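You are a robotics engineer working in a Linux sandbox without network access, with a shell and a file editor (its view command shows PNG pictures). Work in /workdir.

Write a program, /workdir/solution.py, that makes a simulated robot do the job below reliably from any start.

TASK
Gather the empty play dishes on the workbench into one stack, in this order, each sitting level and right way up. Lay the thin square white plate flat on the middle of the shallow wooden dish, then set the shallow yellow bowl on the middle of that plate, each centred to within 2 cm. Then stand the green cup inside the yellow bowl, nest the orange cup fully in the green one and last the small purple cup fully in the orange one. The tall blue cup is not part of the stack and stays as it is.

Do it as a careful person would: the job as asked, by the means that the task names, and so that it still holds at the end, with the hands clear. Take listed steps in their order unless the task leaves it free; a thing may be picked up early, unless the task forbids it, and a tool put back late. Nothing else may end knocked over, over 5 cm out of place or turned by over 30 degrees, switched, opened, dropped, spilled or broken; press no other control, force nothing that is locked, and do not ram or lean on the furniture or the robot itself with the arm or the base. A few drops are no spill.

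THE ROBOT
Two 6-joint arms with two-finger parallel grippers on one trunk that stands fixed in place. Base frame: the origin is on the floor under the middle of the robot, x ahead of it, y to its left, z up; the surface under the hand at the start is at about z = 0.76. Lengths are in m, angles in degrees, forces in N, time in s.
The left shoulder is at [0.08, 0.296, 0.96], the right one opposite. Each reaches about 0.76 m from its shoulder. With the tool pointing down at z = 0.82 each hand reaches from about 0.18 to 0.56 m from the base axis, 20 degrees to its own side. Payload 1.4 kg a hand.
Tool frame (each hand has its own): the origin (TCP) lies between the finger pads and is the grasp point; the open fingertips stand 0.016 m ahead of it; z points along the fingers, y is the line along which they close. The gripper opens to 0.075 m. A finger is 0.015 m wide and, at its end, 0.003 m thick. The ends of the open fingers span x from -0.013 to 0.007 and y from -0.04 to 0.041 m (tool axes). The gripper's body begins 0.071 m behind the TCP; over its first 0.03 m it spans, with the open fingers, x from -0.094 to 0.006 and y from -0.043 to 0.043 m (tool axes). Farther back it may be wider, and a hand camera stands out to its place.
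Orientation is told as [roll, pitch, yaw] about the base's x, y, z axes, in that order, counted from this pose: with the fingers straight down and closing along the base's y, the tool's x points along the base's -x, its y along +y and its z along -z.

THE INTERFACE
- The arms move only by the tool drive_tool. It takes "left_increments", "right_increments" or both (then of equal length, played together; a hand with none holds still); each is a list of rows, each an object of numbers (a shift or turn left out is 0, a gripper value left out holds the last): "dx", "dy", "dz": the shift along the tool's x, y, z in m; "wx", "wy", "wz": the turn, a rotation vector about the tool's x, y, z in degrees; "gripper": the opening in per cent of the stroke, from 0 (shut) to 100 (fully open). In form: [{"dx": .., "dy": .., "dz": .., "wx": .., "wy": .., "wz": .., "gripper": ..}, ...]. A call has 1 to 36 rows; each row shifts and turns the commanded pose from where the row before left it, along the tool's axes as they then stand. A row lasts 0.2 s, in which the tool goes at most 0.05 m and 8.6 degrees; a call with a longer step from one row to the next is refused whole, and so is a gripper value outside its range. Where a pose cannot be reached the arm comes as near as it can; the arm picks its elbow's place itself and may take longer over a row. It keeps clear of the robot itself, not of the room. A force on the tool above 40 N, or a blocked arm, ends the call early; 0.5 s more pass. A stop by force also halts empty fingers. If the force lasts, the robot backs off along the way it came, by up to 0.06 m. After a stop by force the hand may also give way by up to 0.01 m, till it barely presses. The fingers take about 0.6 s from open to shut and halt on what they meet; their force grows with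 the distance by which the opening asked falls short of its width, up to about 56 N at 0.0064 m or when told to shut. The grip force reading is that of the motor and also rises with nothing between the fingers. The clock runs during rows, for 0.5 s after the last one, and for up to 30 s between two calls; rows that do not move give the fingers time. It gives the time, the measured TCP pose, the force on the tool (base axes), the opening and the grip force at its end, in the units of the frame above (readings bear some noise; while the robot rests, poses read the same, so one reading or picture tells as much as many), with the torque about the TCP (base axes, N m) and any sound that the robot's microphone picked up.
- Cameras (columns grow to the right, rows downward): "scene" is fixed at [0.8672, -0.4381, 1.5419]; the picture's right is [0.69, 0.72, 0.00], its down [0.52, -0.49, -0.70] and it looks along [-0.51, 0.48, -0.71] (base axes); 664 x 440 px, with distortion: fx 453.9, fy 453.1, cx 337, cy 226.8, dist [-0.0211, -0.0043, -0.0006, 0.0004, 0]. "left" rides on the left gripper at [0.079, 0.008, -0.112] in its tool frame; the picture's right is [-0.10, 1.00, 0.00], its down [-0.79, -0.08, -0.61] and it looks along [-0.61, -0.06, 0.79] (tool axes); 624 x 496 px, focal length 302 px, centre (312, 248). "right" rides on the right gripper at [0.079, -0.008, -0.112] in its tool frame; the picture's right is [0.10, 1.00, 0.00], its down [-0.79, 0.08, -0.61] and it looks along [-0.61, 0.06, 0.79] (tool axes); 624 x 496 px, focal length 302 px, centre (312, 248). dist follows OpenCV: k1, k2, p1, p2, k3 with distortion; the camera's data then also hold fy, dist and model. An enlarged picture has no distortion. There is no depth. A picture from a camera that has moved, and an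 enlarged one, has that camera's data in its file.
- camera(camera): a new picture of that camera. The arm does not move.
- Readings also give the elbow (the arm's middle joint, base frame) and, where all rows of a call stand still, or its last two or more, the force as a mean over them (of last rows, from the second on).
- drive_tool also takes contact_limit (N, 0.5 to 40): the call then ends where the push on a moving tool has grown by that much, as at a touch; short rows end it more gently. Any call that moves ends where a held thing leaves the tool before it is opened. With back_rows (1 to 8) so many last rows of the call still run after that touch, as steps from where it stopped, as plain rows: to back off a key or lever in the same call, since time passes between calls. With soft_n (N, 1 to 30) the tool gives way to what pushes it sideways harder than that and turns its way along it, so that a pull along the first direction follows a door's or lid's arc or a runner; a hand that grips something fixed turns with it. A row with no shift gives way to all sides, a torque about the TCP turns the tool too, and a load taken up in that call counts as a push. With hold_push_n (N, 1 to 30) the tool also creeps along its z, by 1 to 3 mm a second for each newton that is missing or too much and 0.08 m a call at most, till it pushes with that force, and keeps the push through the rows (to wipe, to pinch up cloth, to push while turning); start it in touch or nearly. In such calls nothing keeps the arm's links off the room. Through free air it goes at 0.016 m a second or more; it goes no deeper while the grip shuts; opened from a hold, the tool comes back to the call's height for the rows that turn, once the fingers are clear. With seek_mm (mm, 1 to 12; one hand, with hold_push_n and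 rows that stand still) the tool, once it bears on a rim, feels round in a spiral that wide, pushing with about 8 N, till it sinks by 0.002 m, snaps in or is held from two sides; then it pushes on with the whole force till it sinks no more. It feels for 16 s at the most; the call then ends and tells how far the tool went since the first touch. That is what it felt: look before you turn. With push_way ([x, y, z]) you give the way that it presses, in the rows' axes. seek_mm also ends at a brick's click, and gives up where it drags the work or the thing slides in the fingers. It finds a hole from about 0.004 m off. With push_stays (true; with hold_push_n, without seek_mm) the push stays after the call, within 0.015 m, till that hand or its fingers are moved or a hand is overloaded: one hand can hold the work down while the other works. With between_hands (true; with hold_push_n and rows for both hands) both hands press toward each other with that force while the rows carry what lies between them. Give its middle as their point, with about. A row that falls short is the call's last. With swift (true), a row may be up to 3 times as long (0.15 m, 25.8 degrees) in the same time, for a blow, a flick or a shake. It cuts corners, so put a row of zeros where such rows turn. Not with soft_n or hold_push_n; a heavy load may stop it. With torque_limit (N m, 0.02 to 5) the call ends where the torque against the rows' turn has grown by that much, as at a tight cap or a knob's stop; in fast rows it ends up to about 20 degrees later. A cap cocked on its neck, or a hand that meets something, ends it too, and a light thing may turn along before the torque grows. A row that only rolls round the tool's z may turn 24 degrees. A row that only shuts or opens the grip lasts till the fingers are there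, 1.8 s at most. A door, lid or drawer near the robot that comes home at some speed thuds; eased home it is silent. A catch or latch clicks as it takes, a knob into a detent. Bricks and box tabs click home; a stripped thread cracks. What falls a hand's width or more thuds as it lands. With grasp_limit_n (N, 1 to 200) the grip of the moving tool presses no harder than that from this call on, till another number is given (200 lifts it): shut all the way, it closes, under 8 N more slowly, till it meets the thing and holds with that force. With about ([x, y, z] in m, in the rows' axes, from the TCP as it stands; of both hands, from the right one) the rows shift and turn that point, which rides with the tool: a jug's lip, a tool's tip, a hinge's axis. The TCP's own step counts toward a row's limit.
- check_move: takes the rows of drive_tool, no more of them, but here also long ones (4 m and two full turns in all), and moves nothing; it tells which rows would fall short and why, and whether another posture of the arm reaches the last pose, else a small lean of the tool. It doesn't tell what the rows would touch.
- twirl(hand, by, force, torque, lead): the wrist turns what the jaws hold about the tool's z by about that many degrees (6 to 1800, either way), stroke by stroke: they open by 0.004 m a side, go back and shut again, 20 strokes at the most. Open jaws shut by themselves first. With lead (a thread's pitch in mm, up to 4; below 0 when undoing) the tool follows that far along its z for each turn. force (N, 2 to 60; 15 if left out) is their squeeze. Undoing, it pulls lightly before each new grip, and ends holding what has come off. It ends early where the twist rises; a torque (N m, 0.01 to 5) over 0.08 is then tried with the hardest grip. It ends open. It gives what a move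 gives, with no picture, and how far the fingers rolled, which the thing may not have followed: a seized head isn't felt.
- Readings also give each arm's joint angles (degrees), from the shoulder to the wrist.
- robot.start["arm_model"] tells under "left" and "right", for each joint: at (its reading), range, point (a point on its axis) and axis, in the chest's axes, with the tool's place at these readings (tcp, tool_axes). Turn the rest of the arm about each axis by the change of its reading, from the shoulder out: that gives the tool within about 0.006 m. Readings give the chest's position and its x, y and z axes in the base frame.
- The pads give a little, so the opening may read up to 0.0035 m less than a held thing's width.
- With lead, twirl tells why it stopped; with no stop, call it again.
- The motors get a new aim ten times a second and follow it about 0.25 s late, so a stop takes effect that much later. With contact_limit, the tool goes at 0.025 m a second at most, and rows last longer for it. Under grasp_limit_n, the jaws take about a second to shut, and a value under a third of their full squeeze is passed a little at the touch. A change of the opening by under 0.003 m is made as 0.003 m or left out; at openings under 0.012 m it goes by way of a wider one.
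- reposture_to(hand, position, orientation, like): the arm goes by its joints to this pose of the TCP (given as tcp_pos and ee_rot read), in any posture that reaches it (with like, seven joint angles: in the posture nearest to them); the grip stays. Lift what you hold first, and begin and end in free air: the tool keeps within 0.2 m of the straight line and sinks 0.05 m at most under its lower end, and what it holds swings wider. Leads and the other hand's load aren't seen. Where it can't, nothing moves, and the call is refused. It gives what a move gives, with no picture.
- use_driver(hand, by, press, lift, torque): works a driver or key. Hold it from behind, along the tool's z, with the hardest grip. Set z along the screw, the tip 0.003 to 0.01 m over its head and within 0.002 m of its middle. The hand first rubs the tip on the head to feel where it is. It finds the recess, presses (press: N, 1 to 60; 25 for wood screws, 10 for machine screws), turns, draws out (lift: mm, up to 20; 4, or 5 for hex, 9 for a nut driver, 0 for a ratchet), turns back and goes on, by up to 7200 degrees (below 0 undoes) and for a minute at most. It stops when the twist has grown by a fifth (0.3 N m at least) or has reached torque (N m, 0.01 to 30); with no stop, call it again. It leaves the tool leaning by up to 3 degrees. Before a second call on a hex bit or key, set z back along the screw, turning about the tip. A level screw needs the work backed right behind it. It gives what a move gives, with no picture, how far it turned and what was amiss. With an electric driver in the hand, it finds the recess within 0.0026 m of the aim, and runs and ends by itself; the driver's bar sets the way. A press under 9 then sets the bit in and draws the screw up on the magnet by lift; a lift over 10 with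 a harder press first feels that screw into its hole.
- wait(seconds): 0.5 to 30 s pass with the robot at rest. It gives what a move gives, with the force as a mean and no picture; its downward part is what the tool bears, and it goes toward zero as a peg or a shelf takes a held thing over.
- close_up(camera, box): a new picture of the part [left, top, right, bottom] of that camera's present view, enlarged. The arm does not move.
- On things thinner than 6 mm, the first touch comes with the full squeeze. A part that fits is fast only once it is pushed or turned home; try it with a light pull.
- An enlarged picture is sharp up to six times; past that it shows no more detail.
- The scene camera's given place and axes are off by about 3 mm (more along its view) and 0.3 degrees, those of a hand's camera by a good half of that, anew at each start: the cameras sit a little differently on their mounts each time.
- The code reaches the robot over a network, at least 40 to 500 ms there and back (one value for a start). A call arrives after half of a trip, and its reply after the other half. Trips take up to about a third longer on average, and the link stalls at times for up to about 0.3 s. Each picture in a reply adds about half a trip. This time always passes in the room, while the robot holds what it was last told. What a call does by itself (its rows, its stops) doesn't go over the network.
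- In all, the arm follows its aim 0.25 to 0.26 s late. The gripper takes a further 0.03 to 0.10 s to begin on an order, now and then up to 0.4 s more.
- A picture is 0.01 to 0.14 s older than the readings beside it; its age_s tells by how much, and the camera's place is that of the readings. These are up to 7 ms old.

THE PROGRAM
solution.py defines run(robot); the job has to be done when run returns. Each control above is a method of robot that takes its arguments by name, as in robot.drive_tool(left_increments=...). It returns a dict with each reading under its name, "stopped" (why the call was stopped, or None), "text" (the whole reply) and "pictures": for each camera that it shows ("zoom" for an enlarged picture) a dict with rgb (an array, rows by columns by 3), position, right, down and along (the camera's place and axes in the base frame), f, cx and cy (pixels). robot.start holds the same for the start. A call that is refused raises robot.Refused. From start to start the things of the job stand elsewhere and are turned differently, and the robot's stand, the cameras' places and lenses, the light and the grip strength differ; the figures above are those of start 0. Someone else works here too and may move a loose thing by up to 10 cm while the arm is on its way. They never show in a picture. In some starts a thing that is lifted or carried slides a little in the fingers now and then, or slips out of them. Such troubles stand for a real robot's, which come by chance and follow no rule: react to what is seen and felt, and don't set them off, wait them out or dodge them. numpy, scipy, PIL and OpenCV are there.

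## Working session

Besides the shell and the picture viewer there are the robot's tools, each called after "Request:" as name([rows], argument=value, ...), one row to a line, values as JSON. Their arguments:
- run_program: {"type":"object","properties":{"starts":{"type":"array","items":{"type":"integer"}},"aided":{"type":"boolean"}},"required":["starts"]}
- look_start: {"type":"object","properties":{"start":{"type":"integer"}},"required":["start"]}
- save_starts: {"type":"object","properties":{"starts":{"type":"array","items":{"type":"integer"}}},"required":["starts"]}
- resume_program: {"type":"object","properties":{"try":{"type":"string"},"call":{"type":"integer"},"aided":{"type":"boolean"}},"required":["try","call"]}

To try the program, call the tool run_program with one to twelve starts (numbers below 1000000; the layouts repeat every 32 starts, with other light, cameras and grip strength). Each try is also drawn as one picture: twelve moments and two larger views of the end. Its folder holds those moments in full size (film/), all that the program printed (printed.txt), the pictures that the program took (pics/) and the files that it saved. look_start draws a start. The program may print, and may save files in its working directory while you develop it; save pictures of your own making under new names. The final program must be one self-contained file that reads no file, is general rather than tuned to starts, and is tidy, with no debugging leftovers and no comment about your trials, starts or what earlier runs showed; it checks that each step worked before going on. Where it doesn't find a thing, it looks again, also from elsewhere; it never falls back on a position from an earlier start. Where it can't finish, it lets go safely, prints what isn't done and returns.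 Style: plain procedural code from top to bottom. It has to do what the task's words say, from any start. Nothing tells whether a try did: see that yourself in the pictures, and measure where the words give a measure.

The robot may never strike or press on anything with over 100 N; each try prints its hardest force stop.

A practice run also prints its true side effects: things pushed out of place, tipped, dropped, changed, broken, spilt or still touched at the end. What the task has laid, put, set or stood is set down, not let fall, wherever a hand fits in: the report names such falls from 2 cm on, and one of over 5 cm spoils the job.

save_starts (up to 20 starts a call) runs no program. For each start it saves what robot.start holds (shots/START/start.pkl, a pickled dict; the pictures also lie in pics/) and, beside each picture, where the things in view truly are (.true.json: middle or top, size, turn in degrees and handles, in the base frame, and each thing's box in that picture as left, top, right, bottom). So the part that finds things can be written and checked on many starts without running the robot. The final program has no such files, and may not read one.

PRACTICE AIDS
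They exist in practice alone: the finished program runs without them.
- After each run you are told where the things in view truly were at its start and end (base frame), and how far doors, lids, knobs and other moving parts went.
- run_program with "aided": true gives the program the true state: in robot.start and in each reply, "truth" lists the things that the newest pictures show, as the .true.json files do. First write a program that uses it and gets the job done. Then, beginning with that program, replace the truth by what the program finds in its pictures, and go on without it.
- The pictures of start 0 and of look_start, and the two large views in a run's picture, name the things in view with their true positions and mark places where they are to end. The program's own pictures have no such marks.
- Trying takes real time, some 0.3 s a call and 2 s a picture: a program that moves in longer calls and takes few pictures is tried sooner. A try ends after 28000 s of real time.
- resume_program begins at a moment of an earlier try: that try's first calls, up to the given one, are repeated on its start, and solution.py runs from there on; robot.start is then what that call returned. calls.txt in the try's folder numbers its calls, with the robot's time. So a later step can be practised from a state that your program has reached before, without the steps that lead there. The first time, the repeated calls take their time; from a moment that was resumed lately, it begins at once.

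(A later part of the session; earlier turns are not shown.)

Request:
run_program(starts=[2,3,5,6,7,8], aided=true)

```text
start 2: the program ran to its end; ended at 306 s after 179 calls; force stops 0; side effects: none; picture: runs/013_start2/film.png
truly, at the start (base frame, m): art tile middle [0.5, -0.25, 0.862], turned 90.0 degrees; coin dish middle [0.469, 0.018, 0.766], turned 118.0 degrees; bubble trough middle [0.495, 0.2, 0.781], turned 5.0 degrees; big nesting cup middle [0.465, 0.405, 0.79], turned -143.0 degrees; bubble cup top [0.495, 0.2, 0.764], turned 5.0 degrees; middle nesting cup middle [0.314, 0.071, 0.788], turned 68.0 degrees; nest cup top [0.465, 0.405, 0.764], turned -143.0 degrees; small nesting cup middle [0.345, 0.2, 0.786], turned -86.0 degrees; nest cup top [0.314, 0.071, 0.764], turned 68.0 degrees; plastic cup middle [0.5, -0.25, 0.81], turned 90.0 degrees; rechargeable cell middle [0.597, -0.345, 0.791], turned -90.0 degrees; game disc middle [0.64, 0.207, 0.791], turned -90.0 degrees; rechargeable cell middle [0.639, -0.345, 0.791], turned -90.0 degrees; cell tester test button middle [0.61, -0.25, 0.789], slid to -0.0 (shut 0.0, open 0.003); disc stand middle [0.64, 0.207, 0.778], turned 90.0 degrees; cell rack middle [0.66, -0.345, 0.769], turned -90.0 degrees
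truly, at the end (base frame, m): art tile middle [0.478, 0.008, 0.766], turned 120.0 degrees; coin dish middle [0.469, 0.018, 0.766], turned 118.0 degrees; bubble trough middle [0.486, 0.004, 0.788], turned 13.0 degrees; big nesting cup middle [0.486, 0.006, 0.806], turned 164.0 degrees; bubble cup top [0.486, 0.004, 0.772], turned 13.0 degrees; middle nesting cup middle [0.487, 0.007, 0.808], turned -105.0 degrees; nest cup top [0.485, 0.003, 0.78], turned 164.0 degrees; small nesting cup middle [0.487, 0.008, 0.81], turned 93.0 degrees; nest cup top [0.486, 0.005, 0.784], turned -105.0 degrees; plastic cup middle [0.5, -0.25, 0.81], turned 90.0 degrees; circuit board contact flap middle [0.66, -0.452, 0.83], turned to -0.0 degrees (shut 0.0, open 115.0); rechargeable cell middle [0.597, -0.345, 0.791], turned -90.0 degrees
truly, parts that move: cell tester test button slides from 0 (shut) to 3 (open) mm: -0 at the start, -0 to -0 on the way, -0 at the end; disc polisher lid turns from 0 (shut) to 100 (open) degrees: -0 at the start, -0 to -0 on the way, -0 at the end; disc polisher crank turns from 0 (shut) to 360 (open) degrees: 0 at the start, 0 to 0 on the way, 0 at the end; counting coin bank reset button slides from 0 (shut) to 3 (open) mm: -0 at the start, -0 to -0 on the way, -0 at the end; cell tester contact flap turns from 0 (shut) to 115 (open) degrees: -0 at the start, -0 to -0 on the way, -0 at the end; orange bench drawer slides from 0 (shut) to 400 (open) mm: 0 at the start, 0 to 0 on the way, 0 at the end; toy safe number button slides from 0 (shut) to 3 (open) mm: -0 at the start, -0 to -0 on the way, -0 at the end; circuit board contact flap turns from 0 (shut) to 115 (open) degrees: -0 at the start, -0 to -0 on the way, -0 at the end
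60s v16 SEAT dbg [ 13. -20.  40.] 61 119.0
66s v17 SEAT dbg [  9. -10.   0.] 0 120.0
70s v18 SEAT dbg [  9. -10.   0.] 0 120.0
72s v19 SEAT dbg [  9. -10.   0.] 0 120.0
83s v21 SEAT plate a 0.96 off [ 9.3 -9.3 -0. ] rim [ 9.3 -9.3 -0. ] tilt 0.5 true 0 [  9. -10.   0.]
133s v31 SEAT bowl a 0.96 off [-2.  -2.3  0. ] rim [-1.9 -2.7  0. ] tilt 0.6 true 0 [-2. -2. 23.]
187s v41 SEAT green a 0.87 off [ 0.1 -1.   0.2] rim [3.5 2.5 0. ] tilt 4.6 true 5 [ 1.  1. 17.]
247s v51 SEAT orange a 0.86 off [12.2 -2.4  0.3] rim [11.5 -0.3  0.2] tilt 6.1 true 7 [1. 0. 2.]
306s v61 SEAT purple a 0.97 off [-2.   1.8  0.4] rim [-2.5  2.1  0.4] tilt 6.1 true 7 [0. 1. 2.]
306s v61 The stack is complete.

start 3: the program ran to its end; ended at 390 s after 187 calls; force stops 0; side effects: none; picture: runs/013_start3/film.png
truly, at the start (base frame, m): art tile middle [0.55, -0.3, 0.862], turned 90.0 degrees; coin dish middle [0.523, -0.124, 0.766], turned 79.0 degrees; bubble trough middle [0.557, 0.13, 0.781], turned -89.0 degrees; big nesting cup middle [0.391, 0.203, 0.79], turned -60.0 degrees; bubble cup top [0.557, 0.13, 0.764], turned -89.0 degrees; middle nesting cup middle [0.378, -0.177, 0.788], turned 160.0 degrees; nest cup top [0.391, 0.203, 0.764], turned -60.0 degrees; small nesting cup middle [0.442, 0.021, 0.786], turned 29.0 degrees; nest cup top [0.378, -0.177, 0.764], turned 160.0 degrees; plastic cup middle [0.55, -0.3, 0.81], turned 90.0 degrees
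truly, at the end (base frame, m): art tile middle [0.533, -0.129, 0.766], turned 74.0 degrees; coin dish middle [0.523, -0.124, 0.766], turned 79.0 degrees; bubble trough middle [0.536, -0.128, 0.789], turned -91.0 degrees; big nesting cup middle [0.535, -0.128, 0.806], turned -87.0 degrees; bubble cup top [0.536, -0.128, 0.772], turned -91.0 degrees; middle nesting cup middle [0.533, -0.129, 0.808], turned -13.0 degrees; nest cup top [0.537, -0.127, 0.78], turned -87.0 degrees; small nesting cup middle [0.532, -0.128, 0.81], turned 12.0 degrees; nest cup top [0.536, -0.128, 0.784], turned -13.0 degrees; plastic cup middle [0.55, -0.3, 0.81], turned 90.0 degrees
truly, parts that move: disc polisher lid turns from 0 (shut) to 100 (open) degrees: -0 at the start, -0 to -0 on the way, -0 at the end; toy safe number button slides from 0 (shut) to 3 (open) mm: -0 at the start, -0 to -0 on the way, -0 at the end; cell tester test button slides from 0 (shut) to 3 (open) mm: -0 at the start, -0 to -0 on the way, -0 at the end; disc polisher crank turns from 0 (shut) to 360 (open) degrees: 0 at the start, 0 to 0 on the way, 0 at the end; cell tester contact flap turns from 0 (shut) to 115 (open) degrees: -0 at the start, -0 to -0 on the way, -0 at the end; orange bench drawer slides from 0 (shut) to 400 (open) mm: 0 at the start, 0 to 0 on the way, 0 at the end; toy safe door turns from 0 (shut) to 110 (open) degrees: 0 at the start, 0 to 0 on the way, 0 at the end
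76s v16 SEAT dbg [18. -5. 41.] 56 77.0
83s v17 SEAT dbg [10. -5.  0.] 0 74.0
88s v18 SEAT dbg [10. -5.  0.] 0 74.0
91s v19 SEAT dbg [10. -5.  0.] 0 74.0
104s v21 SEAT plate a 1.00 off [10.8 -4.   0.1] rim [10.8 -4.   0.1] tilt 0.3 true 0 [10. -5.  0.]
120s v23 TROUBLE the bowl is not where it was
195s v36 SEAT bowl a 0.87 off [ 1.9 -0.8  0.3] rim [ 1.2 -1.3  0.3] tilt 1.2 true 0 [ 2. -1. 23.]
263s v46 SEAT green a 0.81 off [2.7 1.6 0.7] rim [-1.   1.   0.6] tilt 3.6 true 2 [-1.  0. 18.]
328s v56 SEAT orange a 0.90 off [-1.  -1.8  0.8] rim [-2.3 -0.8  0.7] tilt 4.9 true 5 [-1. -1.  2.]
389s v66 SEAT purple a 0.94 off [-2.1  1.1  0.5] rim [-2.3  1.7  0.5] tilt 5.1 true 5 [-1.  1.  2.]
389s v66 The stack is complete.

start 5: the program ran to its end; ended at 291 s after 180 calls; force stops 0; side effects: nest cup is still touched; picture: runs/013_start5/film.png
truly, at the start (base frame, m): art tile middle [0.6, -0.25, 0.862], turned 90.0 degrees; coin dish middle [0.552, 0.117, 0.766], turned 8.0 degrees; bubble trough middle [0.565, 0.394, 0.781], turned -78.0 degrees; big nesting cup middle [0.433, 0.398, 0.79], turned -66.0 degrees; bubble cup top [0.565, 0.394, 0.764], turned -78.0 degrees; middle nesting cup middle [0.412, 0.178, 0.788], turned 12.0 degrees; nest cup top [0.433, 0.398, 0.764], turned -66.0 degrees; small nesting cup middle [0.489, 0.279, 0.786], turned 23.0 degrees; nest cup top [0.412, 0.178, 0.764], turned 12.0 degrees; plastic cup middle [0.6, -0.25, 0.81], turned 90.0 degrees; rechargeable cell middle [0.697, -0.345, 0.791], turned -90.0 degrees; cell tester test button middle [0.71, -0.25, 0.789], slid to -0.0 (shut 0.0, open 0.003); rechargeable cell middle [0.739, -0.345, 0.791], turned -90.0 degrees; cell tester middle [0.75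, -0.25, 0.798], turned -90.0 degrees; cell rack middle [0.76, -0.345, 0.769], turned -90.0 degrees; cell tester contact flap middle [0.79, -0.25, 0.84], turned to -0.0 degrees (shut 0.0, open 115.0)
truly, at the end (base frame, m): art tile middle [0.556, 0.112, 0.766], turned 94.0 degrees; coin dish middle [0.552, 0.117, 0.766], turned 8.0 degrees; bubble trough middle [0.562, 0.113, 0.788], turned -97.0 degrees; big nesting cup middle [0.561, 0.114, 0.806], turned 62.0 degrees; middle nesting cup middle [0.558, 0.118, 0.837], turned 6.0 degrees; small nesting cup middle [0.489, 0.279, 0.786], turned 23.0 degrees; nest cup top [0.561, 0.117, 0.813], turned 6.0 degrees; disc polisher lid middle [0.756, 0.129, 0.849], turned to -0.0 degrees (shut 0.0, open 100.0); disc polisher middle [0.76, 0.129, 0.801], turned -90.0 degrees; disc polisher crank middle [0.76, 0.028, 0.822], turned to 0.0 degrees (shut 0.0, open 360.0); game disc middle [0.74, 0.309, 0.791], turned -90.0 degrees; disc stand middle [0.74, 0.309, 0.778], turned 90.0 degrees; plastic cup middle [0.6, -0.25, 0.81], turned 90.0 degrees; cell tester test button middle [0.71, -0.25, 0.789], slid to -0.0 (shut 0.0, open 0.003)
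truly, parts that move: cell tester test button slides from 0 (shut) to 3 (open) mm: -0 at the start, -0 to -0 on the way, -0 at the end; cell tester contact flap turns from 0 (shut) to 115 (open) degrees: -0 at the start, -0 to -0 on the way, -0 at the end; circuit board contact flap turns from 0 (shut) to 115 (open) degrees: -0 at the start, -0 to -0 on the way, -0 at the end; disc polisher lid turns from 0 (shut) to 100 (open) degrees: -0 at the start, -0 to -0 on the way, -0 at the end; disc polisher crank turns from 0 (shut) to 360 (open) degrees: 0 at the start, 0 to 0 on the way, 0 at the end; orange bench drawer slides from 0 (shut) to 400 (open) mm: 0 at the start, 0 to 0 on the way, 0 at the end; toy safe number button slides from 0 (shut) to 3 (open) mm: -0 at the start, -0 to -0 on the way, -0 at the end; counting coin bank reset button slides from 0 (shut) to 3 (open) mm: -0 at the start, -0 to -0 on the way, -0 at the end
56s v18 SEAT dbg [-4.  4. 35.] 47 98.0
62s v19 SEAT dbg [ 4. -5.  0.] 0 94.0
66s v20 SEAT dbg [ 4. -5.  0.] 0 94.0
68s v21 SEAT dbg [ 4. -5.  0.] 0 94.0
81s v23 SEAT plate a 1.00 off [ 4.7 -4.3  0. ] rim [ 4.7 -4.3  0. ] tilt 0.3 true 0 [ 4. -5.  0.]
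130s v33 SEAT bowl a 0.93 off [2.4 1.2 0.1] rim [1.7 0.8 0.1] tilt 1.1 true 0 [ 2.  0. 23.]
193s v43 SEAT green a 0.88 off [ 6.4 -0.4  0.5] rim [-0.9 -0.5  0. ] tilt 7.0 true 7 [-2.  0. 17.]
232s v51 TROUBLE the green is not where it was
257s v57 TROUBLE the green is not where it was
272s v61 TROUBLE the green is not where it was
291s v67 TROUBLE the green is not where it was

start 6: the program ran to its end; ended at 330 s after 204 calls; force stops 0; side effects: none; picture: runs/013_start6/film.png
truly, at the start (base frame, m): art tile middle [0.6, -0.3, 0.862], turned 90.0 degrees; coin dish middle [0.562, 0.05, 0.766], turned 113.0 degrees; bubble trough middle [0.592, 0.337, 0.781], turned -159.0 degrees; big nesting cup middle [0.465, 0.34, 0.79], turned 88.0 degrees; bubble cup top [0.592, 0.337, 0.764], turned -159.0 degrees; middle nesting cup middle [0.416, 0.054, 0.788], turned 160.0 degrees; nest cup top [0.465, 0.34, 0.764], turned 88.0 degrees; small nesting cup middle [0.428, 0.251, 0.786], turned 13.0 degrees; nest cup top [0.416, 0.054, 0.764], turned 160.0 degrees; plastic cup middle [0.6, -0.3, 0.81], turned 90.0 degrees
truly, at the end (base frame, m): art tile middle [0.568, 0.053, 0.766], turned -149.0 degrees; coin dish middle [0.562, 0.05, 0.766], turned 113.0 degrees; bubble trough middle [0.572, 0.043, 0.789], turned 141.0 degrees; big nesting cup middle [0.573, 0.044, 0.807], turned -6.0 degrees; bubble cup top [0.572, 0.043, 0.772], turned 141.0 degrees; middle nesting cup middle [0.573, 0.044, 0.809], turned -167.0 degrees; nest cup top [0.572, 0.043, 0.78], turned -6.0 degrees; small nesting cup middle [0.572, 0.044, 0.811], turned 42.0 degrees; nest cup top [0.573, 0.044, 0.784], turned -167.0 degrees
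truly, parts that move: cell tester test button slides from 0 (shut) to 3 (open) mm: -0 at the start, -0 to -0 on the way, -0 at the end; cell tester contact flap turns from 0 (shut) to 115 (open) degrees: -0 at the start, -0 to -0 on the way, -0 at the end; disc polisher crank turns from 0 (shut) to 360 (open) degrees: 0 at the start, 0 to 0 on the way, 0 at the end; disc polisher lid turns from 0 (shut) to 100 (open) degrees: -0 at the start, -0 to -0 on the way, -0 at the end; orange bench drawer slides from 0 (shut) to 400 (open) mm: 0 at the start, 0 to 0 on the way, 0 at the end; circuit board contact flap turns from 0 (shut) to 115 (open) degrees: -0 at the start, -0 to -0 on the way, -0 at the end; toy safe door turns from 0 (shut) to 110 (open) degrees: 0 at the start, 0 to 0 on the way, 0 at the end; toy safe number button slides from 0 (shut) to 3 (open) mm: -0 at the start, -0 to -0 on the way, -0 at the end
56s v16 SEAT dbg [10.  7. 37.] 47 -157.0
61s v17 SEAT dbg [6. 3. 0.] 0 -149.0
63s v18 SEAT dbg [6. 3. 0.] 0 -149.0
66s v19 SEAT dbg [6. 3. 0.] 0 -149.0
77s v21 SEAT plate a 1.00 off [ 6.5  2.7 -0.2] rim [ 6.6  2.7 -0.2] tilt 0.1 true 0 [6. 3. 0.]
90s v23 TROUBLE the bowl is not where it was
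151s v36 SEAT bowl a 0.91 off [ 1.8 -4.5 -0.2] rim [ 1.8 -4.6 -0.2] tilt 0.0 true 0 [ 2. -4. 23.]
212s v46 SEAT green a 0.90 off [ 1.6 -4.8  0.1] rim [ 3.  -4.3  0.1] tilt 1.4 true 1 [ 1.  1. 18.]
270s v56 SEAT orange a 0.97 off [-0.7 -0.7  0.3] rim [ 0.7 -0.8  0.3] tilt 2.8 true 2 [ 0. -1.  2.]
329s v66 SEAT purple a 0.95 off [-0.7  1.5  0.3] rim [-0.8  1.4  0.3] tilt 2.7 true 2 [-1.  0.  2.]
329s v66 The stack is complete.

start 7: the program ran to its end; ended at 313 s after 175 calls; force stops 0; side effects: none; picture: runs/013_start7/film.png
truly, at the start (base frame, m): art tile middle [0.5, -0.25, 0.862], turned 90.0 degrees; coin dish middle [0.46, -0.084, 0.766], turned 90.0 degrees; bubble trough middle [0.479, 0.067, 0.781], turned -67.0 degrees; big nesting cup middle [0.331, 0.151, 0.79], turned 25.0 degrees; bubble cup top [0.479, 0.067, 0.764], turned -67.0 degrees; middle nesting cup middle [0.315, -0.09, 0.788], turned 138.0 degrees; nest cup top [0.331, 0.151, 0.764], turned 25.0 degrees; small nesting cup middle [0.317, 0.033, 0.786], turned 2.0 degrees; nest cup top [0.315, -0.09, 0.764], turned 138.0 degrees; plastic cup middle [0.5, -0.25, 0.81], turned 90.0 degrees; rechargeable cell middle [0.597, -0.345, 0.791], turned -90.0 degrees; game disc middle [0.64, 0.066, 0.791], turned -90.0 degrees; disc stand middle [0.64, 0.066, 0.778], turned 90.0 degrees; circuit board contact flap middle [0.66, -0.452, 0.83], turned to -0.0 degrees (shut 0.0, open 115.0)
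truly, at the end (base frame, m): art tile middle [0.462, -0.097, 0.766], turned 92.0 degrees; coin dish middle [0.46, -0.084, 0.766], turned 90.0 degrees; bubble trough middle [0.465, -0.097, 0.789], turned -57.0 degrees; big nesting cup middle [0.465, -0.097, 0.807], turned 0.0 degrees; bubble cup top [0.465, -0.097, 0.772], turned -57.0 degrees; middle nesting cup middle [0.463, -0.097, 0.809], turned 177.0 degrees; nest cup top [0.465, -0.097, 0.781], turned 0.0 degrees; small nesting cup middle [0.463, -0.096, 0.811], turned 23.0 degrees; nest cup top [0.463, -0.097, 0.785], turned 177.0 degrees; plastic cup middle [0.5, -0.25, 0.81], turned 90.0 degrees
truly, parts that move: circuit board contact flap turns from 0 (shut) to 115 (open) degrees: -0 at the start, -0 to -0 on the way, -0 at the end; disc polisher lid turns from 0 (shut) to 100 (open) degrees: -0 at the start, -0 to -0 on the way, -0 at the end; counting coin bank reset button slides from 0 (shut) to 3 (open) mm: -0 at the start, -0 to -0 on the way, -0 at the end; disc polisher crank turns from 0 (shut) to 360 (open) degrees: 0 at the start, 0 to 0 on the way, 0 at the end; cell tester contact flap turns from 0 (shut) to 115 (open) degrees: -0 at the start, -0 to -0 on the way, -0 at the end; cell tester test button slides from 0 (shut) to 3 (open) mm: -0 at the start, -0 to -0 on the way, -0 at the end; orange bench drawer slides from 0 (shut) to 400 (open) mm: 0 at the start, 0 to 0 on the way, 0 at the end
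58s v16 SEAT dbg [  1. -23.  41.] 63 89.0
64s v17 SEAT dbg [  2. -13.   0.] 0 92.0
68s v18 SEAT dbg [  2. -13.   0.] 0 92.0
70s v19 SEAT dbg [  2. -13.   0.] 0 92.0
82s v21 SEAT plate a 1.00 off [  2.5 -12.9   0.1] rim [  2.5 -12.9   0.1] tilt 0.4 true 0 [  2. -13.   0.]
130s v31 SEAT bowl a 0.90 off [-0.4 -1.6  0.4] rim [-0.1 -1.9  0.4] tilt 0.5 true 0 [ 0. -1. 23.]
185s v41 SEAT green a 0.88 off [2.2 1.8 0.6] rim [3.3 1.4 0.6] tilt 1.1 true 1 [ 0.  0. 18.]
198s v43 TROUBLE the orange is not where it was
261s v55 SEAT orange a 0.93 off [-1.2  0.6  0.7] rim [-0.9 -0.1  0.7] tilt 1.7 true 1 [-1.  0.  2.]
313s v65 SEAT purple a 0.95 off [-0.8  0.5  0.5] rim [-0.6  0.8  0.5] tilt 1.8 true 1 [0. 1. 2.]
313s v65 The stack is complete.

start 8: the program ran to its end; ended at 189 s after 116 calls; force stops 0; side effects: nest cup is still touched; picture: runs/013_start8/film.png
truly, at the start (base frame, m): art tile middle [0.6, -0.2, 0.862], turned 90.0 degrees; coin dish middle [0.534, 0.059, 0.766], turned 13.0 degrees; bubble trough middle [0.598, 0.389, 0.781], turned -162.0 degrees; big nesting cup middle [0.442, 0.508, 0.79], turned -49.0 degrees; bubble cup top [0.598, 0.389, 0.764], turned -162.0 degrees; middle nesting cup middle [0.452, 0.352, 0.788], turned -173.0 degrees; small nesting cup middle [0.543, 0.273, 0.786], turned 90.0 degrees; nest cup top [0.452, 0.352, 0.764], turned -173.0 degrees; plastic cup middle [0.6, -0.2, 0.81], turned 90.0 degrees; rechargeable cell middle [0.697, -0.295, 0.791], turned -90.0 degrees; cell tester test button middle [0.71, -0.2, 0.789], slid to -0.0 (shut 0.0, open 0.003); rechargeable cell middle [0.739, -0.295, 0.791], turned -90.0 degrees; circuit board contact flap middle [0.76, -0.402, 0.83], turned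 to -0.0 degrees (shut 0.0, open 115.0); cell rack middle [0.76, -0.295, 0.769], turned -90.0 degrees; cell tester middle [0.75, -0.2, 0.798], turned -90.0 degrees; rechargeable cell middle [0.781, -0.295, 0.791], turned -90.0 degrees
truly, at the end (base frame, m): art tile middle [0.543, 0.061, 0.766], turned 96.0 degrees; coin dish middle [0.534, 0.059, 0.766], turned 13.0 degrees; bubble trough middle [0.544, 0.07, 0.789], turned 173.0 degrees; big nesting cup middle [0.559, 0.203, 0.87], turned -62.0 degrees; bubble cup top [0.544, 0.07, 0.772], turned 173.0 degrees; middle nesting cup middle [0.452, 0.352, 0.788], turned -173.0 degrees; small nesting cup middle [0.543, 0.273, 0.786], turned 90.0 degrees; disc polisher lid middle [0.756, 0.177, 0.849], turned to -0.0 degrees (shut 0.0, open 100.0); disc polisher middle [0.76, 0.177, 0.801], turned -90.0 degrees; disc polisher crank middle [0.76, 0.076, 0.822], turned to 0.0 degrees (shut 0.0, open 360.0); game disc middle [0.74, 0.357, 0.791], turned -90.0 degrees; disc stand middle [0.74, 0.357, 0.778], turned 90.0 degrees; plastic cup middle [0.6, -0.2, 0.81], turned 90.0 degrees
truly, parts that move: cell tester test button slides from 0 (shut) to 3 (open) mm: -0 at the start, -0 to -0 on the way, -0 at the end; circuit board contact flap turns from 0 (shut) to 115 (open) degrees: -0 at the start, -0 to -0 on the way, -0 at the end; disc polisher lid turns from 0 (shut) to 100 (open) degrees: -0 at the start, -0 to -0 on the way, -0 at the end; disc polisher crank turns from 0 (shut) to 360 (open) degrees: 0 at the start, 0 to 0 on the way, 0 at the end; counting coin bank reset button slides from 0 (shut) to 3 (open) mm: -0 at the start, -0 to -0 on the way, -0 at the end; cell tester contact flap turns from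 0 (shut) to 115 (open) degrees: -0 at the start, -0 to -0 on the way, -0 at the end; orange bench drawer slides from 0 (shut) to 400 (open) mm: 0 at the start, 0 to 0 on the way, 0 at the end; toy safe number button slides from 0 (shut) to 3 (open) mm: -0 at the start, -0 to -0 on the way, -0 at the end
59s v16 SEAT dbg [16.  3. 37.] 55 103.0
65s v17 SEAT dbg [9. 2. 0.] 0 96.0
67s v18 SEAT dbg [9. 2. 0.] 0 96.0
70s v19 SEAT dbg [9. 2. 0.] 0 96.0
81s v21 SEAT plate a 1.00 off [ 9.6  2.5 -0.2] rim [ 9.5  2.5 -0.2] tilt 0.3 true 0 [9. 2. 0.]
132s v31 SEAT bowl a 0.90 off [ 2.  -0.1 -0. ] rim [ 2.2 -0.2 -0. ] tilt 0.3 true 0 [ 2.  0. 23.]
169s v37 TROUBLE the left arm falls short of its aim
182s v41 TROUBLE the left arm falls short of its aim
187s v47 TROUBLE the orange is not found
```

```bash
cd /workdir/dev; ls; wc -l p*.py; cat p1_head.py p2_vision.py
```

```text
build.sh
col.py
common.py
ed.py
f.png
fing.py
g.png
hook.py
hs.py
kin.py
l.png
lg.sh
lib0.py
p1_head.py
p2_vision.py
p3_arm.py
p4_look.py
p5_steps.py
p6_main.py
reach.py
reach2.py
scene0.png
scene1.png
scene2.png
scene3.png
show.py
t1.py
t10.py
t11.py
t12.py
t13.py
t14.py
t2.py
t3.py
t4.py
t5.py
t6.py
t7.py
t8.py
t9.py
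vis1.py
z.png
zoomfit.py
  119 p1_head.py
  294 p2_vision.py
  213 p3_arm.py
  133 p4_look.py
  296 p5_steps.py
  103 p6_main.py
 1158 total
"""Stack the play dishes: plate on the wooden dish, bowl on the plate, then the three cups."""
from types import SimpleNamespace

import cv2
import numpy as np
from scipy.spatial.transform import Rotation

# Lengths are in m.  A pose is a pair (position, rotation matrix) in the base frame.
# A piece's own frame has its origin in the middle of its underside, with z up.
UP = np.array([0.0, 0.0, 1.0])
BENCH = 0.76
PLATE_HALF, PLATE_THICK = 0.045, 0.004
DISH_RIM, DISH_HEIGHT, DISH_FLOOR = 0.063, 0.012, 0.004
WALL, FLOOR = 0.002, 0.004
BOX_HEIGHT = 0.092
# The vessels: rim radius, foot radius and height, and their number of flat sides.
ROUND = {"bowl": (0.053, 0.0363, 0.041), "green": (0.0397, 0.0354, 0.060),
         "orange": (0.0347, 0.0308, 0.056), "purple": (0.0297, 0.0258, 0.052),
         "blue": (0.037, 0.028, 0.100)}
SIDES = {"bowl": 20, "green": 16, "orange": 16, "purple": 16, "blue": 16}
# Lowest hue, highest hue and least saturation, once the bench's wood is balanced to WOOD.
HUES = {"bowl": (35, 58, 0.64), "green": (70, 150, 0.40), "orange": (-6, 23, 0.66),
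        "purple": (245, 335, 0.28), "blue": (205, 255, 0.2), "box": (100, 205, 0.07),
        "dish": (23, 41, 0.3)}
WOOD = np.array([1.0, 0.745, 0.47])
SQUARE = np.array([[1.0, 1, 0], [-1, 1, 0], [-1, -1, 0], [1, -1, 0]])
ORDER = ["dish", "plate", "bowl", "green", "orange", "purple"]
# Height of each piece's underside in the finished stack.
SEATS = dict(zip(ORDER, BENCH + np.cumsum([0, DISH_FLOOR, PLATE_THICK, 2 * FLOOR, FLOOR, FLOOR])))
AREA = (0.1, 0.8, -0.75, 0.75)

# The arms: shoulder places, link lengths and joint ranges (degrees).
SHOULDERS = {"left": np.array([0.06, 0.3, 0.96]), "right": np.array([0.06, -0.3, 0.96])}
SHOULDER, UPPER_ARM, FOREARM, WRIST, HAND, HAND_OFFSET = 0.02, 0.264, 0.2522, 0.0741, 0.166, 0.0443
ELBOW_OFFSET = 13.76
LOWEST = np.array([-120.0, -85, 28, -87, -87, -116])
HIGHEST = np.array([120.0, 116, 172, 87, 87, 116])
FRICTION = np.array([0.13, 0.7, 0.3, 0.2, 0.25, 0.25])
DOWN = np.diag([-1.0, 1.0, -1.0])
STROKE, TIP, PINCH_OPENING = 0.075, 0.016, 0.03
# Cuts through a finger, from its tip back: z, least x, greatest x and thickness (tool axes).
FINGER = [(0.016, -0.005, 0.007, 0.003), (-0.008, -0.019, 0.007, 0.007), (-0.035, -0.04, 0.007, 0.016),
          (-0.05, -0.065, 0.007, 0.022), (-0.075, -0.094, 0.007, 0.022)]


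class Trouble(Exception):
    """A step did not go as it should."""


# ---------------------------------------------------------------- geometry

def unit(v):
    return v / np.maximum(np.linalg.norm(v, axis=-1, keepdims=True), 1e-9)


def turn(rotvec):
    return Rotation.from_rotvec(rotvec).as_matrix()


def rotvec_of(R):
    return Rotation.from_matrix(R).as_rotvec()


def degrees_between(Ra, Rb):
    return np.degrees(np.linalg.norm(rotvec_of(Ra.T @ Rb)))


def compose(a, b):
    return a[0] + a[1] @ b[0], a[1] @ b[1]


def shifted(pose, shift):
    return pose[0] + shift, pose[1]


def inverse(a):
    return -a[1].T @ a[0], a[1].T


def placed(pose, points):
    return pose[0] + points @ pose[1].T


def upright(x, y, z, yaw=0.0):
    return np.array([x, y, z], float), turn(yaw * UP)


def yaw_of(R):
    return np.arctan2(R[1, 0] - R[0, 1], R[0, 0] + R[1, 1])


def tilt_of(R):
    return np.degrees(np.arccos(np.clip(R[2, 2], -1, 1)))


def levelling(axis, way=UP):
    """The smallest rotation that makes this axis point up, or another way."""
    return turn(unit(np.cross(axis, way)) * np.arccos(np.clip(axis @ way, -1, 1)))


def ring(count):
    angles = np.arange(count) * 2 * np.pi / count
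    return np.stack([np.cos(angles), np.sin(angles), 0 * angles], 1)


def corners(kind):
    """Corner points of a piece in its own frame, the upper ones first."""
    if kind == "plate":
        return np.vstack([PLATE_HALF * SQUARE + PLATE_THICK * UP, PLATE_HALF * SQUARE])
    if kind == "dish":
        arc = np.radians([0, 30, 60, 90])
        quarter = DISH_RIM - 0.019 + 0.019 * np.stack([np.cos(arc), np.sin(arc)], 1)
        quarter = np.c_[quarter, np.zeros(4)]
        rim = np.vstack([quarter @ turn(k * np.pi / 2 * UP).T for k in range(4)])
        return np.vstack([rim + (DISH_HEIGHT - 0.001) * UP, rim])
    rim, foot, height = ROUND[kind]
    return np.vstack([rim * ring(SIDES[kind]) + height * UP, foot * ring(SIDES[kind])])


# ---------------------------------------------------------------- pictures

def colour_gain(picture, otherwise):
    """Gains of the colour channels that give the bench's wood its usual colour."""
    image = cv2.blur(picture["rgb"].astype(np.float32) / 255, (5, 5))
    wood = (abs(cv2.cvtColor(image, cv2.COLOR_RGB2HSV) - [31, 0.54, 0.58]) < [8, 0.16, 0.33]).all(2)
    if wood.mean() < 0.08:
        return otherwise
    return WOOD / np.median(image[wood] / image[wood][:, :1], 0)


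def make_view(picture, gain):
    """A picture as a colour-balanced pinhole view."""
    rgb, f = picture["rgb"], picture["f"]
    if "dist" in picture:
        lens = np.array([[f, 0, picture["cx"]], [0, picture.get("fy", f), picture["cy"]], [0, 0, 1]])
        ideal = np.array([[f, 0, picture["cx"]], [0, f, picture["cy"]], [0, 0, 1]])
        rgb = cv2.undistort(rgb, lens, np.array(picture["dist"], float), None, ideal)
    image = cv2.GaussianBlur((rgb * gain / 255).astype(np.float32), (0, 0), 0.8)
    axes = np.array([picture["right"], picture["down"], picture["along"]], float)
    return {"pos": np.array(picture["position"], float), "axes": Rotation.from_matrix(axes).as_matrix(),
            "f": f, "centre": np.array([picture["cx"], picture["cy"]]) - 0.5, "image": image,
            "hsv": cv2.cvtColor(image, cv2.COLOR_RGB2HSV), "free": np.ones(image.shape[:2], np.float32)}


def project(view, points):
    local = (points - view["pos"]) @ view["axes"].T
    return view["centre"] + view["f"] * local[..., :2] / np.maximum(local[..., 2:], 0.01)


def sample(image, pixels):
    """Interpolated image values at an array of pixels; zero outside the picture."""
    grid = pixels.reshape(-1, pixels.shape[-2], 2).astype(np.float32)
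    values = cv2.remap(image, grid[..., 0], grid[..., 1], cv2.INTER_LINEAR)
    return values.reshape(pixels.shape[:-1] + image.shape[2:])


def colour_mask(view, kind):
    hue, saturation, value = cv2.split(view["hsv"])
    if kind == "plate":
        pale = saturation < np.clip(0.7 - 0.55 * value, 0.33, 0.44)
        mask = pale & (value > 0.2) & ((saturation < 0.15) | (hue < 90))
    else:
        low, high, least = HUES[kind]
        off = abs((hue - (low + high) / 2 + 180) % 360 - 180)
        mask = (off < (high - low) / 2) & (saturation > least) & (value > 0.03)
    return mask.astype(np.float32)


def hidden(view, points, others):
    """Which points lie behind one of the other pieces, given as (kind, pose)."""
    result = np.zeros(len(points), bool)
    for kind, (p, R) in others:
        start, ray = (points - p) @ R, (view["pos"] - points) @ R
        if kind == "plate":
            t = (PLATE_THICK / 2 - start[:, 2]) / (ray[:, 2] + 1e-9)
            hit = start + t[:, None] * ray
            result |= (t > 0.005) & (t < 1) & (abs(hit[:, :2]).max(1) < PLATE_HALF + 0.003)
        elif kind in ROUND:
            rim, foot, height = ROUND[kind]
            flare = (rim - foot) / height
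            radius = foot + 0.0005 + flare * start[:, 2]
            a = (ray[:, :2] ** 2).sum(1) - (flare * ray[:, 2]) ** 2 + 1e-12
            b = (start[:, :2] * ray[:, :2]).sum(1) - radius * flare * ray[:, 2]
            square = b * b - a * ((start[:, :2] ** 2).sum(1) - radius ** 2)
            for sign in (1, -1):
                t = (-b + sign * np.sqrt(np.maximum(square, 0))) / a
                z = start[:, 2] + t * ray[:, 2]
                result |= (square > 0) & (t > 0) & (t < 1) & (z > -0.001) & (z < height + 0.001)
    return result


def outline(view, kind, pose, others):
    """Visible sample points on a piece's edges, with their outward directions in the picture,
    the width in pixels of the bright rim band (zero on the silhouette) and their weights."""
    local = corners(kind)
    n = len(local) // 2
    points = placed(pose, local)
    if kind == "plate" and unit(view["pos"] - pose[0]) @ pose[1][:, 2] > 0.38:
        points = points[:n]
    hull = cv2.convexHull(project(view, points).astype(np.float32), returnPoints=False)[:, 0]
    pairs = [] if kind == "dish" else list(zip(hull, np.roll(hull, -1)))
    edges = [(points[a], points[b], 0.0, 1.0 if kind == "plate" or max(a, b) < n else 0.4) for a, b in pairs]
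    if kind != "plate" and (view["pos"] - points[0]) @ pose[1][:, 2] > 0.01:
        band = 0.0035 if kind == "dish" else WALL
        middle = points if kind == "dish" else placed(pose, local - WALL / 2 * np.vstack([ring(n), ring(n)]))
        edges += [(middle[a], middle[(a + 1) % n], band, 1.0) for a in range(n)
                  if (a, (a + 1) % n) not in pairs and ((a + 1) % n, a) not in pairs]
    rows = []
    for a, b, band, weight in edges:
        along = np.diff(project(view, np.array([a, b])), axis=0)[0]
        count = int(np.clip(np.linalg.norm(along) / 4, 1, 60))
        normal = unit(np.array([along[1], -along[0]]))
        across = band * unit(np.cross(b - a, pose[1][:, 2]))
        width = abs((project(view, a + across) - project(view, a)) @ normal)
        for t in (np.arange(count) + 0.5) / count:
            rows.append([*(a + t * (b - a)), *normal, max(width, 1.5) if band else 0, weight, weight / (1 + count / 10)])
    rows = np.array(rows)
    seen = sample(view["free"], project(view, rows[None, :, :3]))[0] > 0.99
    rows = rows[seen & ~hidden(view, rows[:, :3], others)]
    return rows[:, :3], rows[:, 3:5], rows[:, 5], rows[:, 6:].T, len(rows) / len(seen)


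def find_edges(view, mask, pixels, normals, widths, reach, by_colour):
    """How far along its normal each sample's edge lies, and whether one was found."""
    steps = np.arange(-reach, reach + 0.01, 0.5)

    def profile(image, shift):
        offsets = steps[None, :] + np.reshape(shift, (-1, 1))
        return sample(image, pixels[:, None] + offsets[..., None] * normals[:, None])

    image = view["image"]
    inside = sum(profile(mask, -k) for k in (1.5, 3, 4.5)) / 3
    outside = sum(profile(mask, k) for k in (1.5, 3, 4.5)) / 3
    if by_colour:
        score = inside - outside - 0.3
    else:
        before, after = profile(image, -0.9), profile(image, 0.9)
        change = np.linalg.norm(after - before, axis=2) / (np.linalg.norm(after + before, axis=2) + 0.1)
        belongs = np.maximum(inside, profile(mask, -8))
        score = 4 * np.sqrt(change) * (belongs > 0.3) * (1 - 0.5 * outside) - 0.4
    light = np.log(image.sum(2) + 0.08)
    side = widths / 2 + 1.2
    crest = (profile(light, -widths / 5) + profile(light, widths / 5)) / 2
    falls = np.array([crest - profile(light, -side), crest - profile(light, side)])
    ridge = (np.sign(falls) * np.sqrt(abs(falls))).sum(0) * (profile(mask, 0) + inside + outside > 0.5) - 0.22
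    score = np.where(widths[:, None] > 0, ridge, score)
    score = cv2.GaussianBlur(score, (5, 1), 1.0, borderType=cv2.BORDER_REPLICATE)
    best = np.argmax(score * (1 - 0.4 * (steps / reach) ** 2), 1)
    rows, at = np.arange(len(pixels)), np.clip(best, 1, len(steps) - 2)
    left, peak, right = score[rows, at - 1], score[rows, at], score[rows, at + 1]
    shift = np.clip((right - left) / np.maximum(2 * (2 * peak - left - right), 1e-6), -1, 1)
    return steps[at] + 0.5 * shift, (peak > 0) & (best == at)


def refine(view, kind, pose, prior, spread, others, stages):
    """Fit a pose to the picture's edges.  spread holds the six deviations (base axes) expected
    from the prior pose.  Returns the pose, the share of edge points that agree and the share seen."""
    mask = colour_mask(view, kind)
    p, R = pose
    agree = seen = 0.0
    for reach, by_colour in stages:
        points, normals, widths, (weights, trust), seen = outline(view, kind, (p, R), others)
        if len(points) < 10:
            return (p, R), 0.0, seen
        offsets, found = find_edges(view, mask, project(view, points), normals, widths, reach, by_colour)
        local = (points - view["pos"]) @ view["axes"].T
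        depth = local[:, 2:]
        slope = (np.c_[normals, -(normals * local[:, :2]).sum(1) / depth[:, 0]] * view["f"] / depth) @ view["axes"]
        jacobian = np.c_[slope, np.cross(points - p, slope), widths == 0]
        drift = np.r_[p - prior[0], rotvec_of(R @ prior[1].T), 0]
        step = np.zeros(7)
        for scale in (1, 0.5, 0.3, 0.25, 0.25):
            w = found * trust / (1 + ((offsets - jacobian @ step) / max(0.6, scale * reach)) ** 2)
            normal = jacobian.T @ (jacobian * w[:, None]) + np.diag(spread ** -2.0)
            step = np.linalg.solve(normal, jacobian.T @ (w * offsets) - drift / spread ** 2)
        p, R = p + step[:3], turn(step[3:6]) @ R
        misfit = (offsets - jacobian @ step) / max(1.2, 0.0007 * view["f"] / depth.mean())
        agree = np.average(found / (1 + misfit ** 4), weights=weights)
    return (p, R), agree, seen


def fit(view, kind, prior, spread, others=(), start=None):
    """The pose of a piece near the prior (or near start), with the two shares of refine."""
    shift, rise, lean, spin = spread
    spread = np.array([shift, shift, rise, *np.radians([lean, lean, spin]), 0.4])
    pose = start or prior
    size = view["f"] / np.linalg.norm(pose[0] - view["pos"])
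    reach = float(np.clip(round(0.007 * size), 4, 22))
    coarse = [(reach, True), (reach, True), (max(4, reach // 2), True), (max(4, reach // 3), True)]
    fine = [(max(3, reach // 3), False), (3, False), (3, False), (2.5, False)]
    pose = refine(view, kind, pose, prior, spread, others, coarse)[0]
    results = []
    for phase in np.arange(3) * 2 * np.pi / 3 / SIDES[kind] if kind in ROUND else [0.0]:
        spun = turn(phase * UP)
        results.append(refine(view, kind, (pose[0], pose[1] @ spun), (prior[0], prior[1] @ spun),
                              spread, others, fine))
    return max(results, key=lambda result: result[1])


def best_fit(view, kind, prior, spread, others, starts):
    return max((fit(view, kind, prior, spread, others, start) for start in [prior] + starts), key=lambda r: r[1])


def best_of(scores, poses, count, apart=0.03):
    """The best few poses that lie well apart."""
    picks = []
    places = np.array([pose[0] for pose in poses])
    scores = np.array(scores, float)
    while len(picks) < count and scores.max() > 0:
        i = scores.argmax()
        picks.append((poses[i], scores[i]))
        scores[np.linalg.norm(places - places[i], axis=1) < apart] = 0
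    return picks


def search_colour(view, kind, z, area, rotations, count):
    """Places at height z within area (x, x, y, y) where a piece's silhouette matches its colour."""
    mask = colour_mask(view, kind) * view["free"]
    local = corners(kind)
    x, y = np.meshgrid(np.arange(area[0], area[1], 0.004), np.arange(area[2], area[3], 0.004))
    grid = np.stack([x, y, z + 0 * x], -1)
    filled = sample(cv2.blur(mask, (9, 9)), project(view, grid + rotations[0] @ local.mean(0)))
    grid = grid[filled > 0.15][:30000]
    if not len(grid):
        return []
    scores = []
    for R in rotations:
        pixels = project(view, grid[:, None] + local @ R.T)
        centre = pixels.mean(1, keepdims=True)
        if kind == "plate":
            rim = np.concatenate([pixels[:, :4] * t + np.roll(pixels[:, :4], 1, 1) * (1 - t)
                                  for t in (0, 0.25, 0.5, 0.75)], 1)
        else:
            rim = np.take_along_axis(pixels, np.argmax(pixels @ ring(14)[:, :2].T, 1)[..., None], 1)
        rings = ((0.4, 0.3), (0.7, 0.35), (0.88, 0.35), (1.15, -0.5), (1.35, -0.5))
        scores.append(sum(w * sample(mask, centre + k * (rim - centre)).mean(1) for k, w in rings))
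    poses = [(p, rotations[i]) for p, i in zip(grid, np.argmax(scores, 0))]
    return best_of(np.max(scores, 0), poses, count)


def search_across(view, group, others, reach, count):
    """Poses for the first of a group of pieces, (kind, pose), that shift the group's outlines onto
    their colours: as if the pieces had been shifted, and as if the camera had been turned."""
    p, R = group[0][1]
    distance = np.linalg.norm(p - view["pos"])
    ray = (p - view["pos"]) / distance
    across = unit(np.cross(ray, view["axes"][1]))
    a, b = np.meshgrid(*[np.arange(-reach, reach, 0.002)] * 2)
    shifts = a.reshape(-1, 1) * across + b.reshape(-1, 1) * np.cross(ray, across)
    turns = turn(np.cross(ray, shifts) / distance)
    scores = np.zeros(len(shifts))
    for kind, pose in group:
        points, normals, widths, _, _ = outline(view, kind, pose, [other for other in others if other[0] != kind])
        if (widths == 0).any():
            mask = cv2.blur(colour_mask(view, kind), (3, 3))
            pixels = project(view, view["pos"] + np.einsum("kij,nj->kni", turns, points[widths == 0] - view["pos"]))
            step = 0.003 * view["f"] / distance * normals[widths == 0]
            contrast = (sample(mask, pixels - step) - sample(mask, pixels + step)) * sample(view["free"], pixels)
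            scores += contrast.sum(1) / (len(points) + 30)
    picks = best_of(scores, list(zip(p + shifts, turns @ R)), count, 0.008)
    return [pose for pose, _ in picks] + [(pose[0], R) for pose, _ in picks[:1]]


def search_dish(view, area, count):
    """Places on the bench where four bright ridges on wood form the dish's square."""
    cell = 0.002
    x, y = np.meshgrid(np.arange(area[0] - 0.1, area[1] + 0.1, cell), np.arange(area[2] - 0.1, area[3] + 0.1, cell))
    pixels = project(view, np.stack([x, y, BENCH + DISH_HEIGHT + 0 * x], -1))
    light = np.log(sample(cv2.GaussianBlur(view["image"].sum(2), (0, 0), 0.5), pixels) + 0.08)
    light = cv2.GaussianBlur(light, (0, 0), 0.8)
    wood = cv2.erode(sample(colour_mask(view, "dish") * view["free"], pixels), np.ones((3, 3)))
    xx, xy, yy = (cv2.Sobel(light, cv2.CV_32F, i, 2 - i) / 4 for i in (2, 1, 0))
    yaws = np.radians(np.arange(0, 90, 3))
    scores = []
    for yaw in yaws:
        sides = []
        for k in range(4):
            c, s = np.cos(yaw + k * np.pi / 2), np.sin(yaw + k * np.pi / 2)
            ridge = np.clip(-(c * c * xx + 2 * c * s * xy + s * s * yy) / 0.025, -0.2, 1) * wood
            total = np.zeros_like(ridge)
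            for t in np.linspace(-0.045, 0.045, 12):
                dx, dy = round((DISH_RIM * c - t * s) / cell), round((DISH_RIM * s + t * c) / cell)
                total += np.roll(ridge, (-dy, -dx), (0, 1))
            sides.append(total / 12)
        scores.append(np.sort(sides, 0)[:3].mean(0))
    score, yaw = np.max(scores, 0), yaws[np.argmax(scores, 0)]
    keep = (score > 0.1) & (score == cv2.dilate(score, np.ones((5, 5))))
    keep &= (x > area[0]) & (x < area[1]) & (y > area[2]) & (y < area[3])
    poses = [upright(a, b, BENCH, c) for a, b, c in zip(x[keep], y[keep], yaw[keep])]
    return best_of(score[keep], poses, count) if poses else []


def search(view, kind, z, area, count=1):
    """Candidate poses, with scores, of a piece that stands level at height z."""
    if kind == "dish":
        return search_dish(view, area, count)
    yaws = np.radians(np.arange(0, 90, 10)) if kind == "plate" else [0.0]
    return search_colour(view, kind, z, area, [turn(yaw * UP) for yaw in yaws], count)


def find_box(view, near):
    """The teal box next to a place, as a block (pose, half sizes), or None."""
    mask = cv2.morphologyEx(colour_mask(view, "box") * (1 - colour_mask(view, "green")),
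                            cv2.MORPH_CLOSE, np.ones((7, 7)))
    x, y = np.meshgrid(near[0] + np.arange(-0.32, 0.32, 0.01), near[1] + np.arange(-0.32, 0.32, 0.01))
    top = sample(mask, project(view, np.stack([x, y, BENCH + BOX_HEIGHT + 0 * x], -1))) > 0.5
    count, labels = cv2.connectedComponents(cv2.morphologyEx(top.astype(np.uint8), cv2.MORPH_OPEN, np.ones((5, 5))))
    parts = [np.stack([x[labels == i], y[labels == i]], 1) for i in range(1, count)]
    if not parts:
        return None
    part = max(parts, key=lambda part: len(part) / np.linalg.norm(part.mean(0) - near[:2]) ** 2)
    middle, size, angle = cv2.minAreaRect(part.astype(np.float32))
    return upright(*middle, BENCH, np.radians(angle)), np.r_[np.array(size) / 2 + 0.015, BOX_HEIGHT]
```

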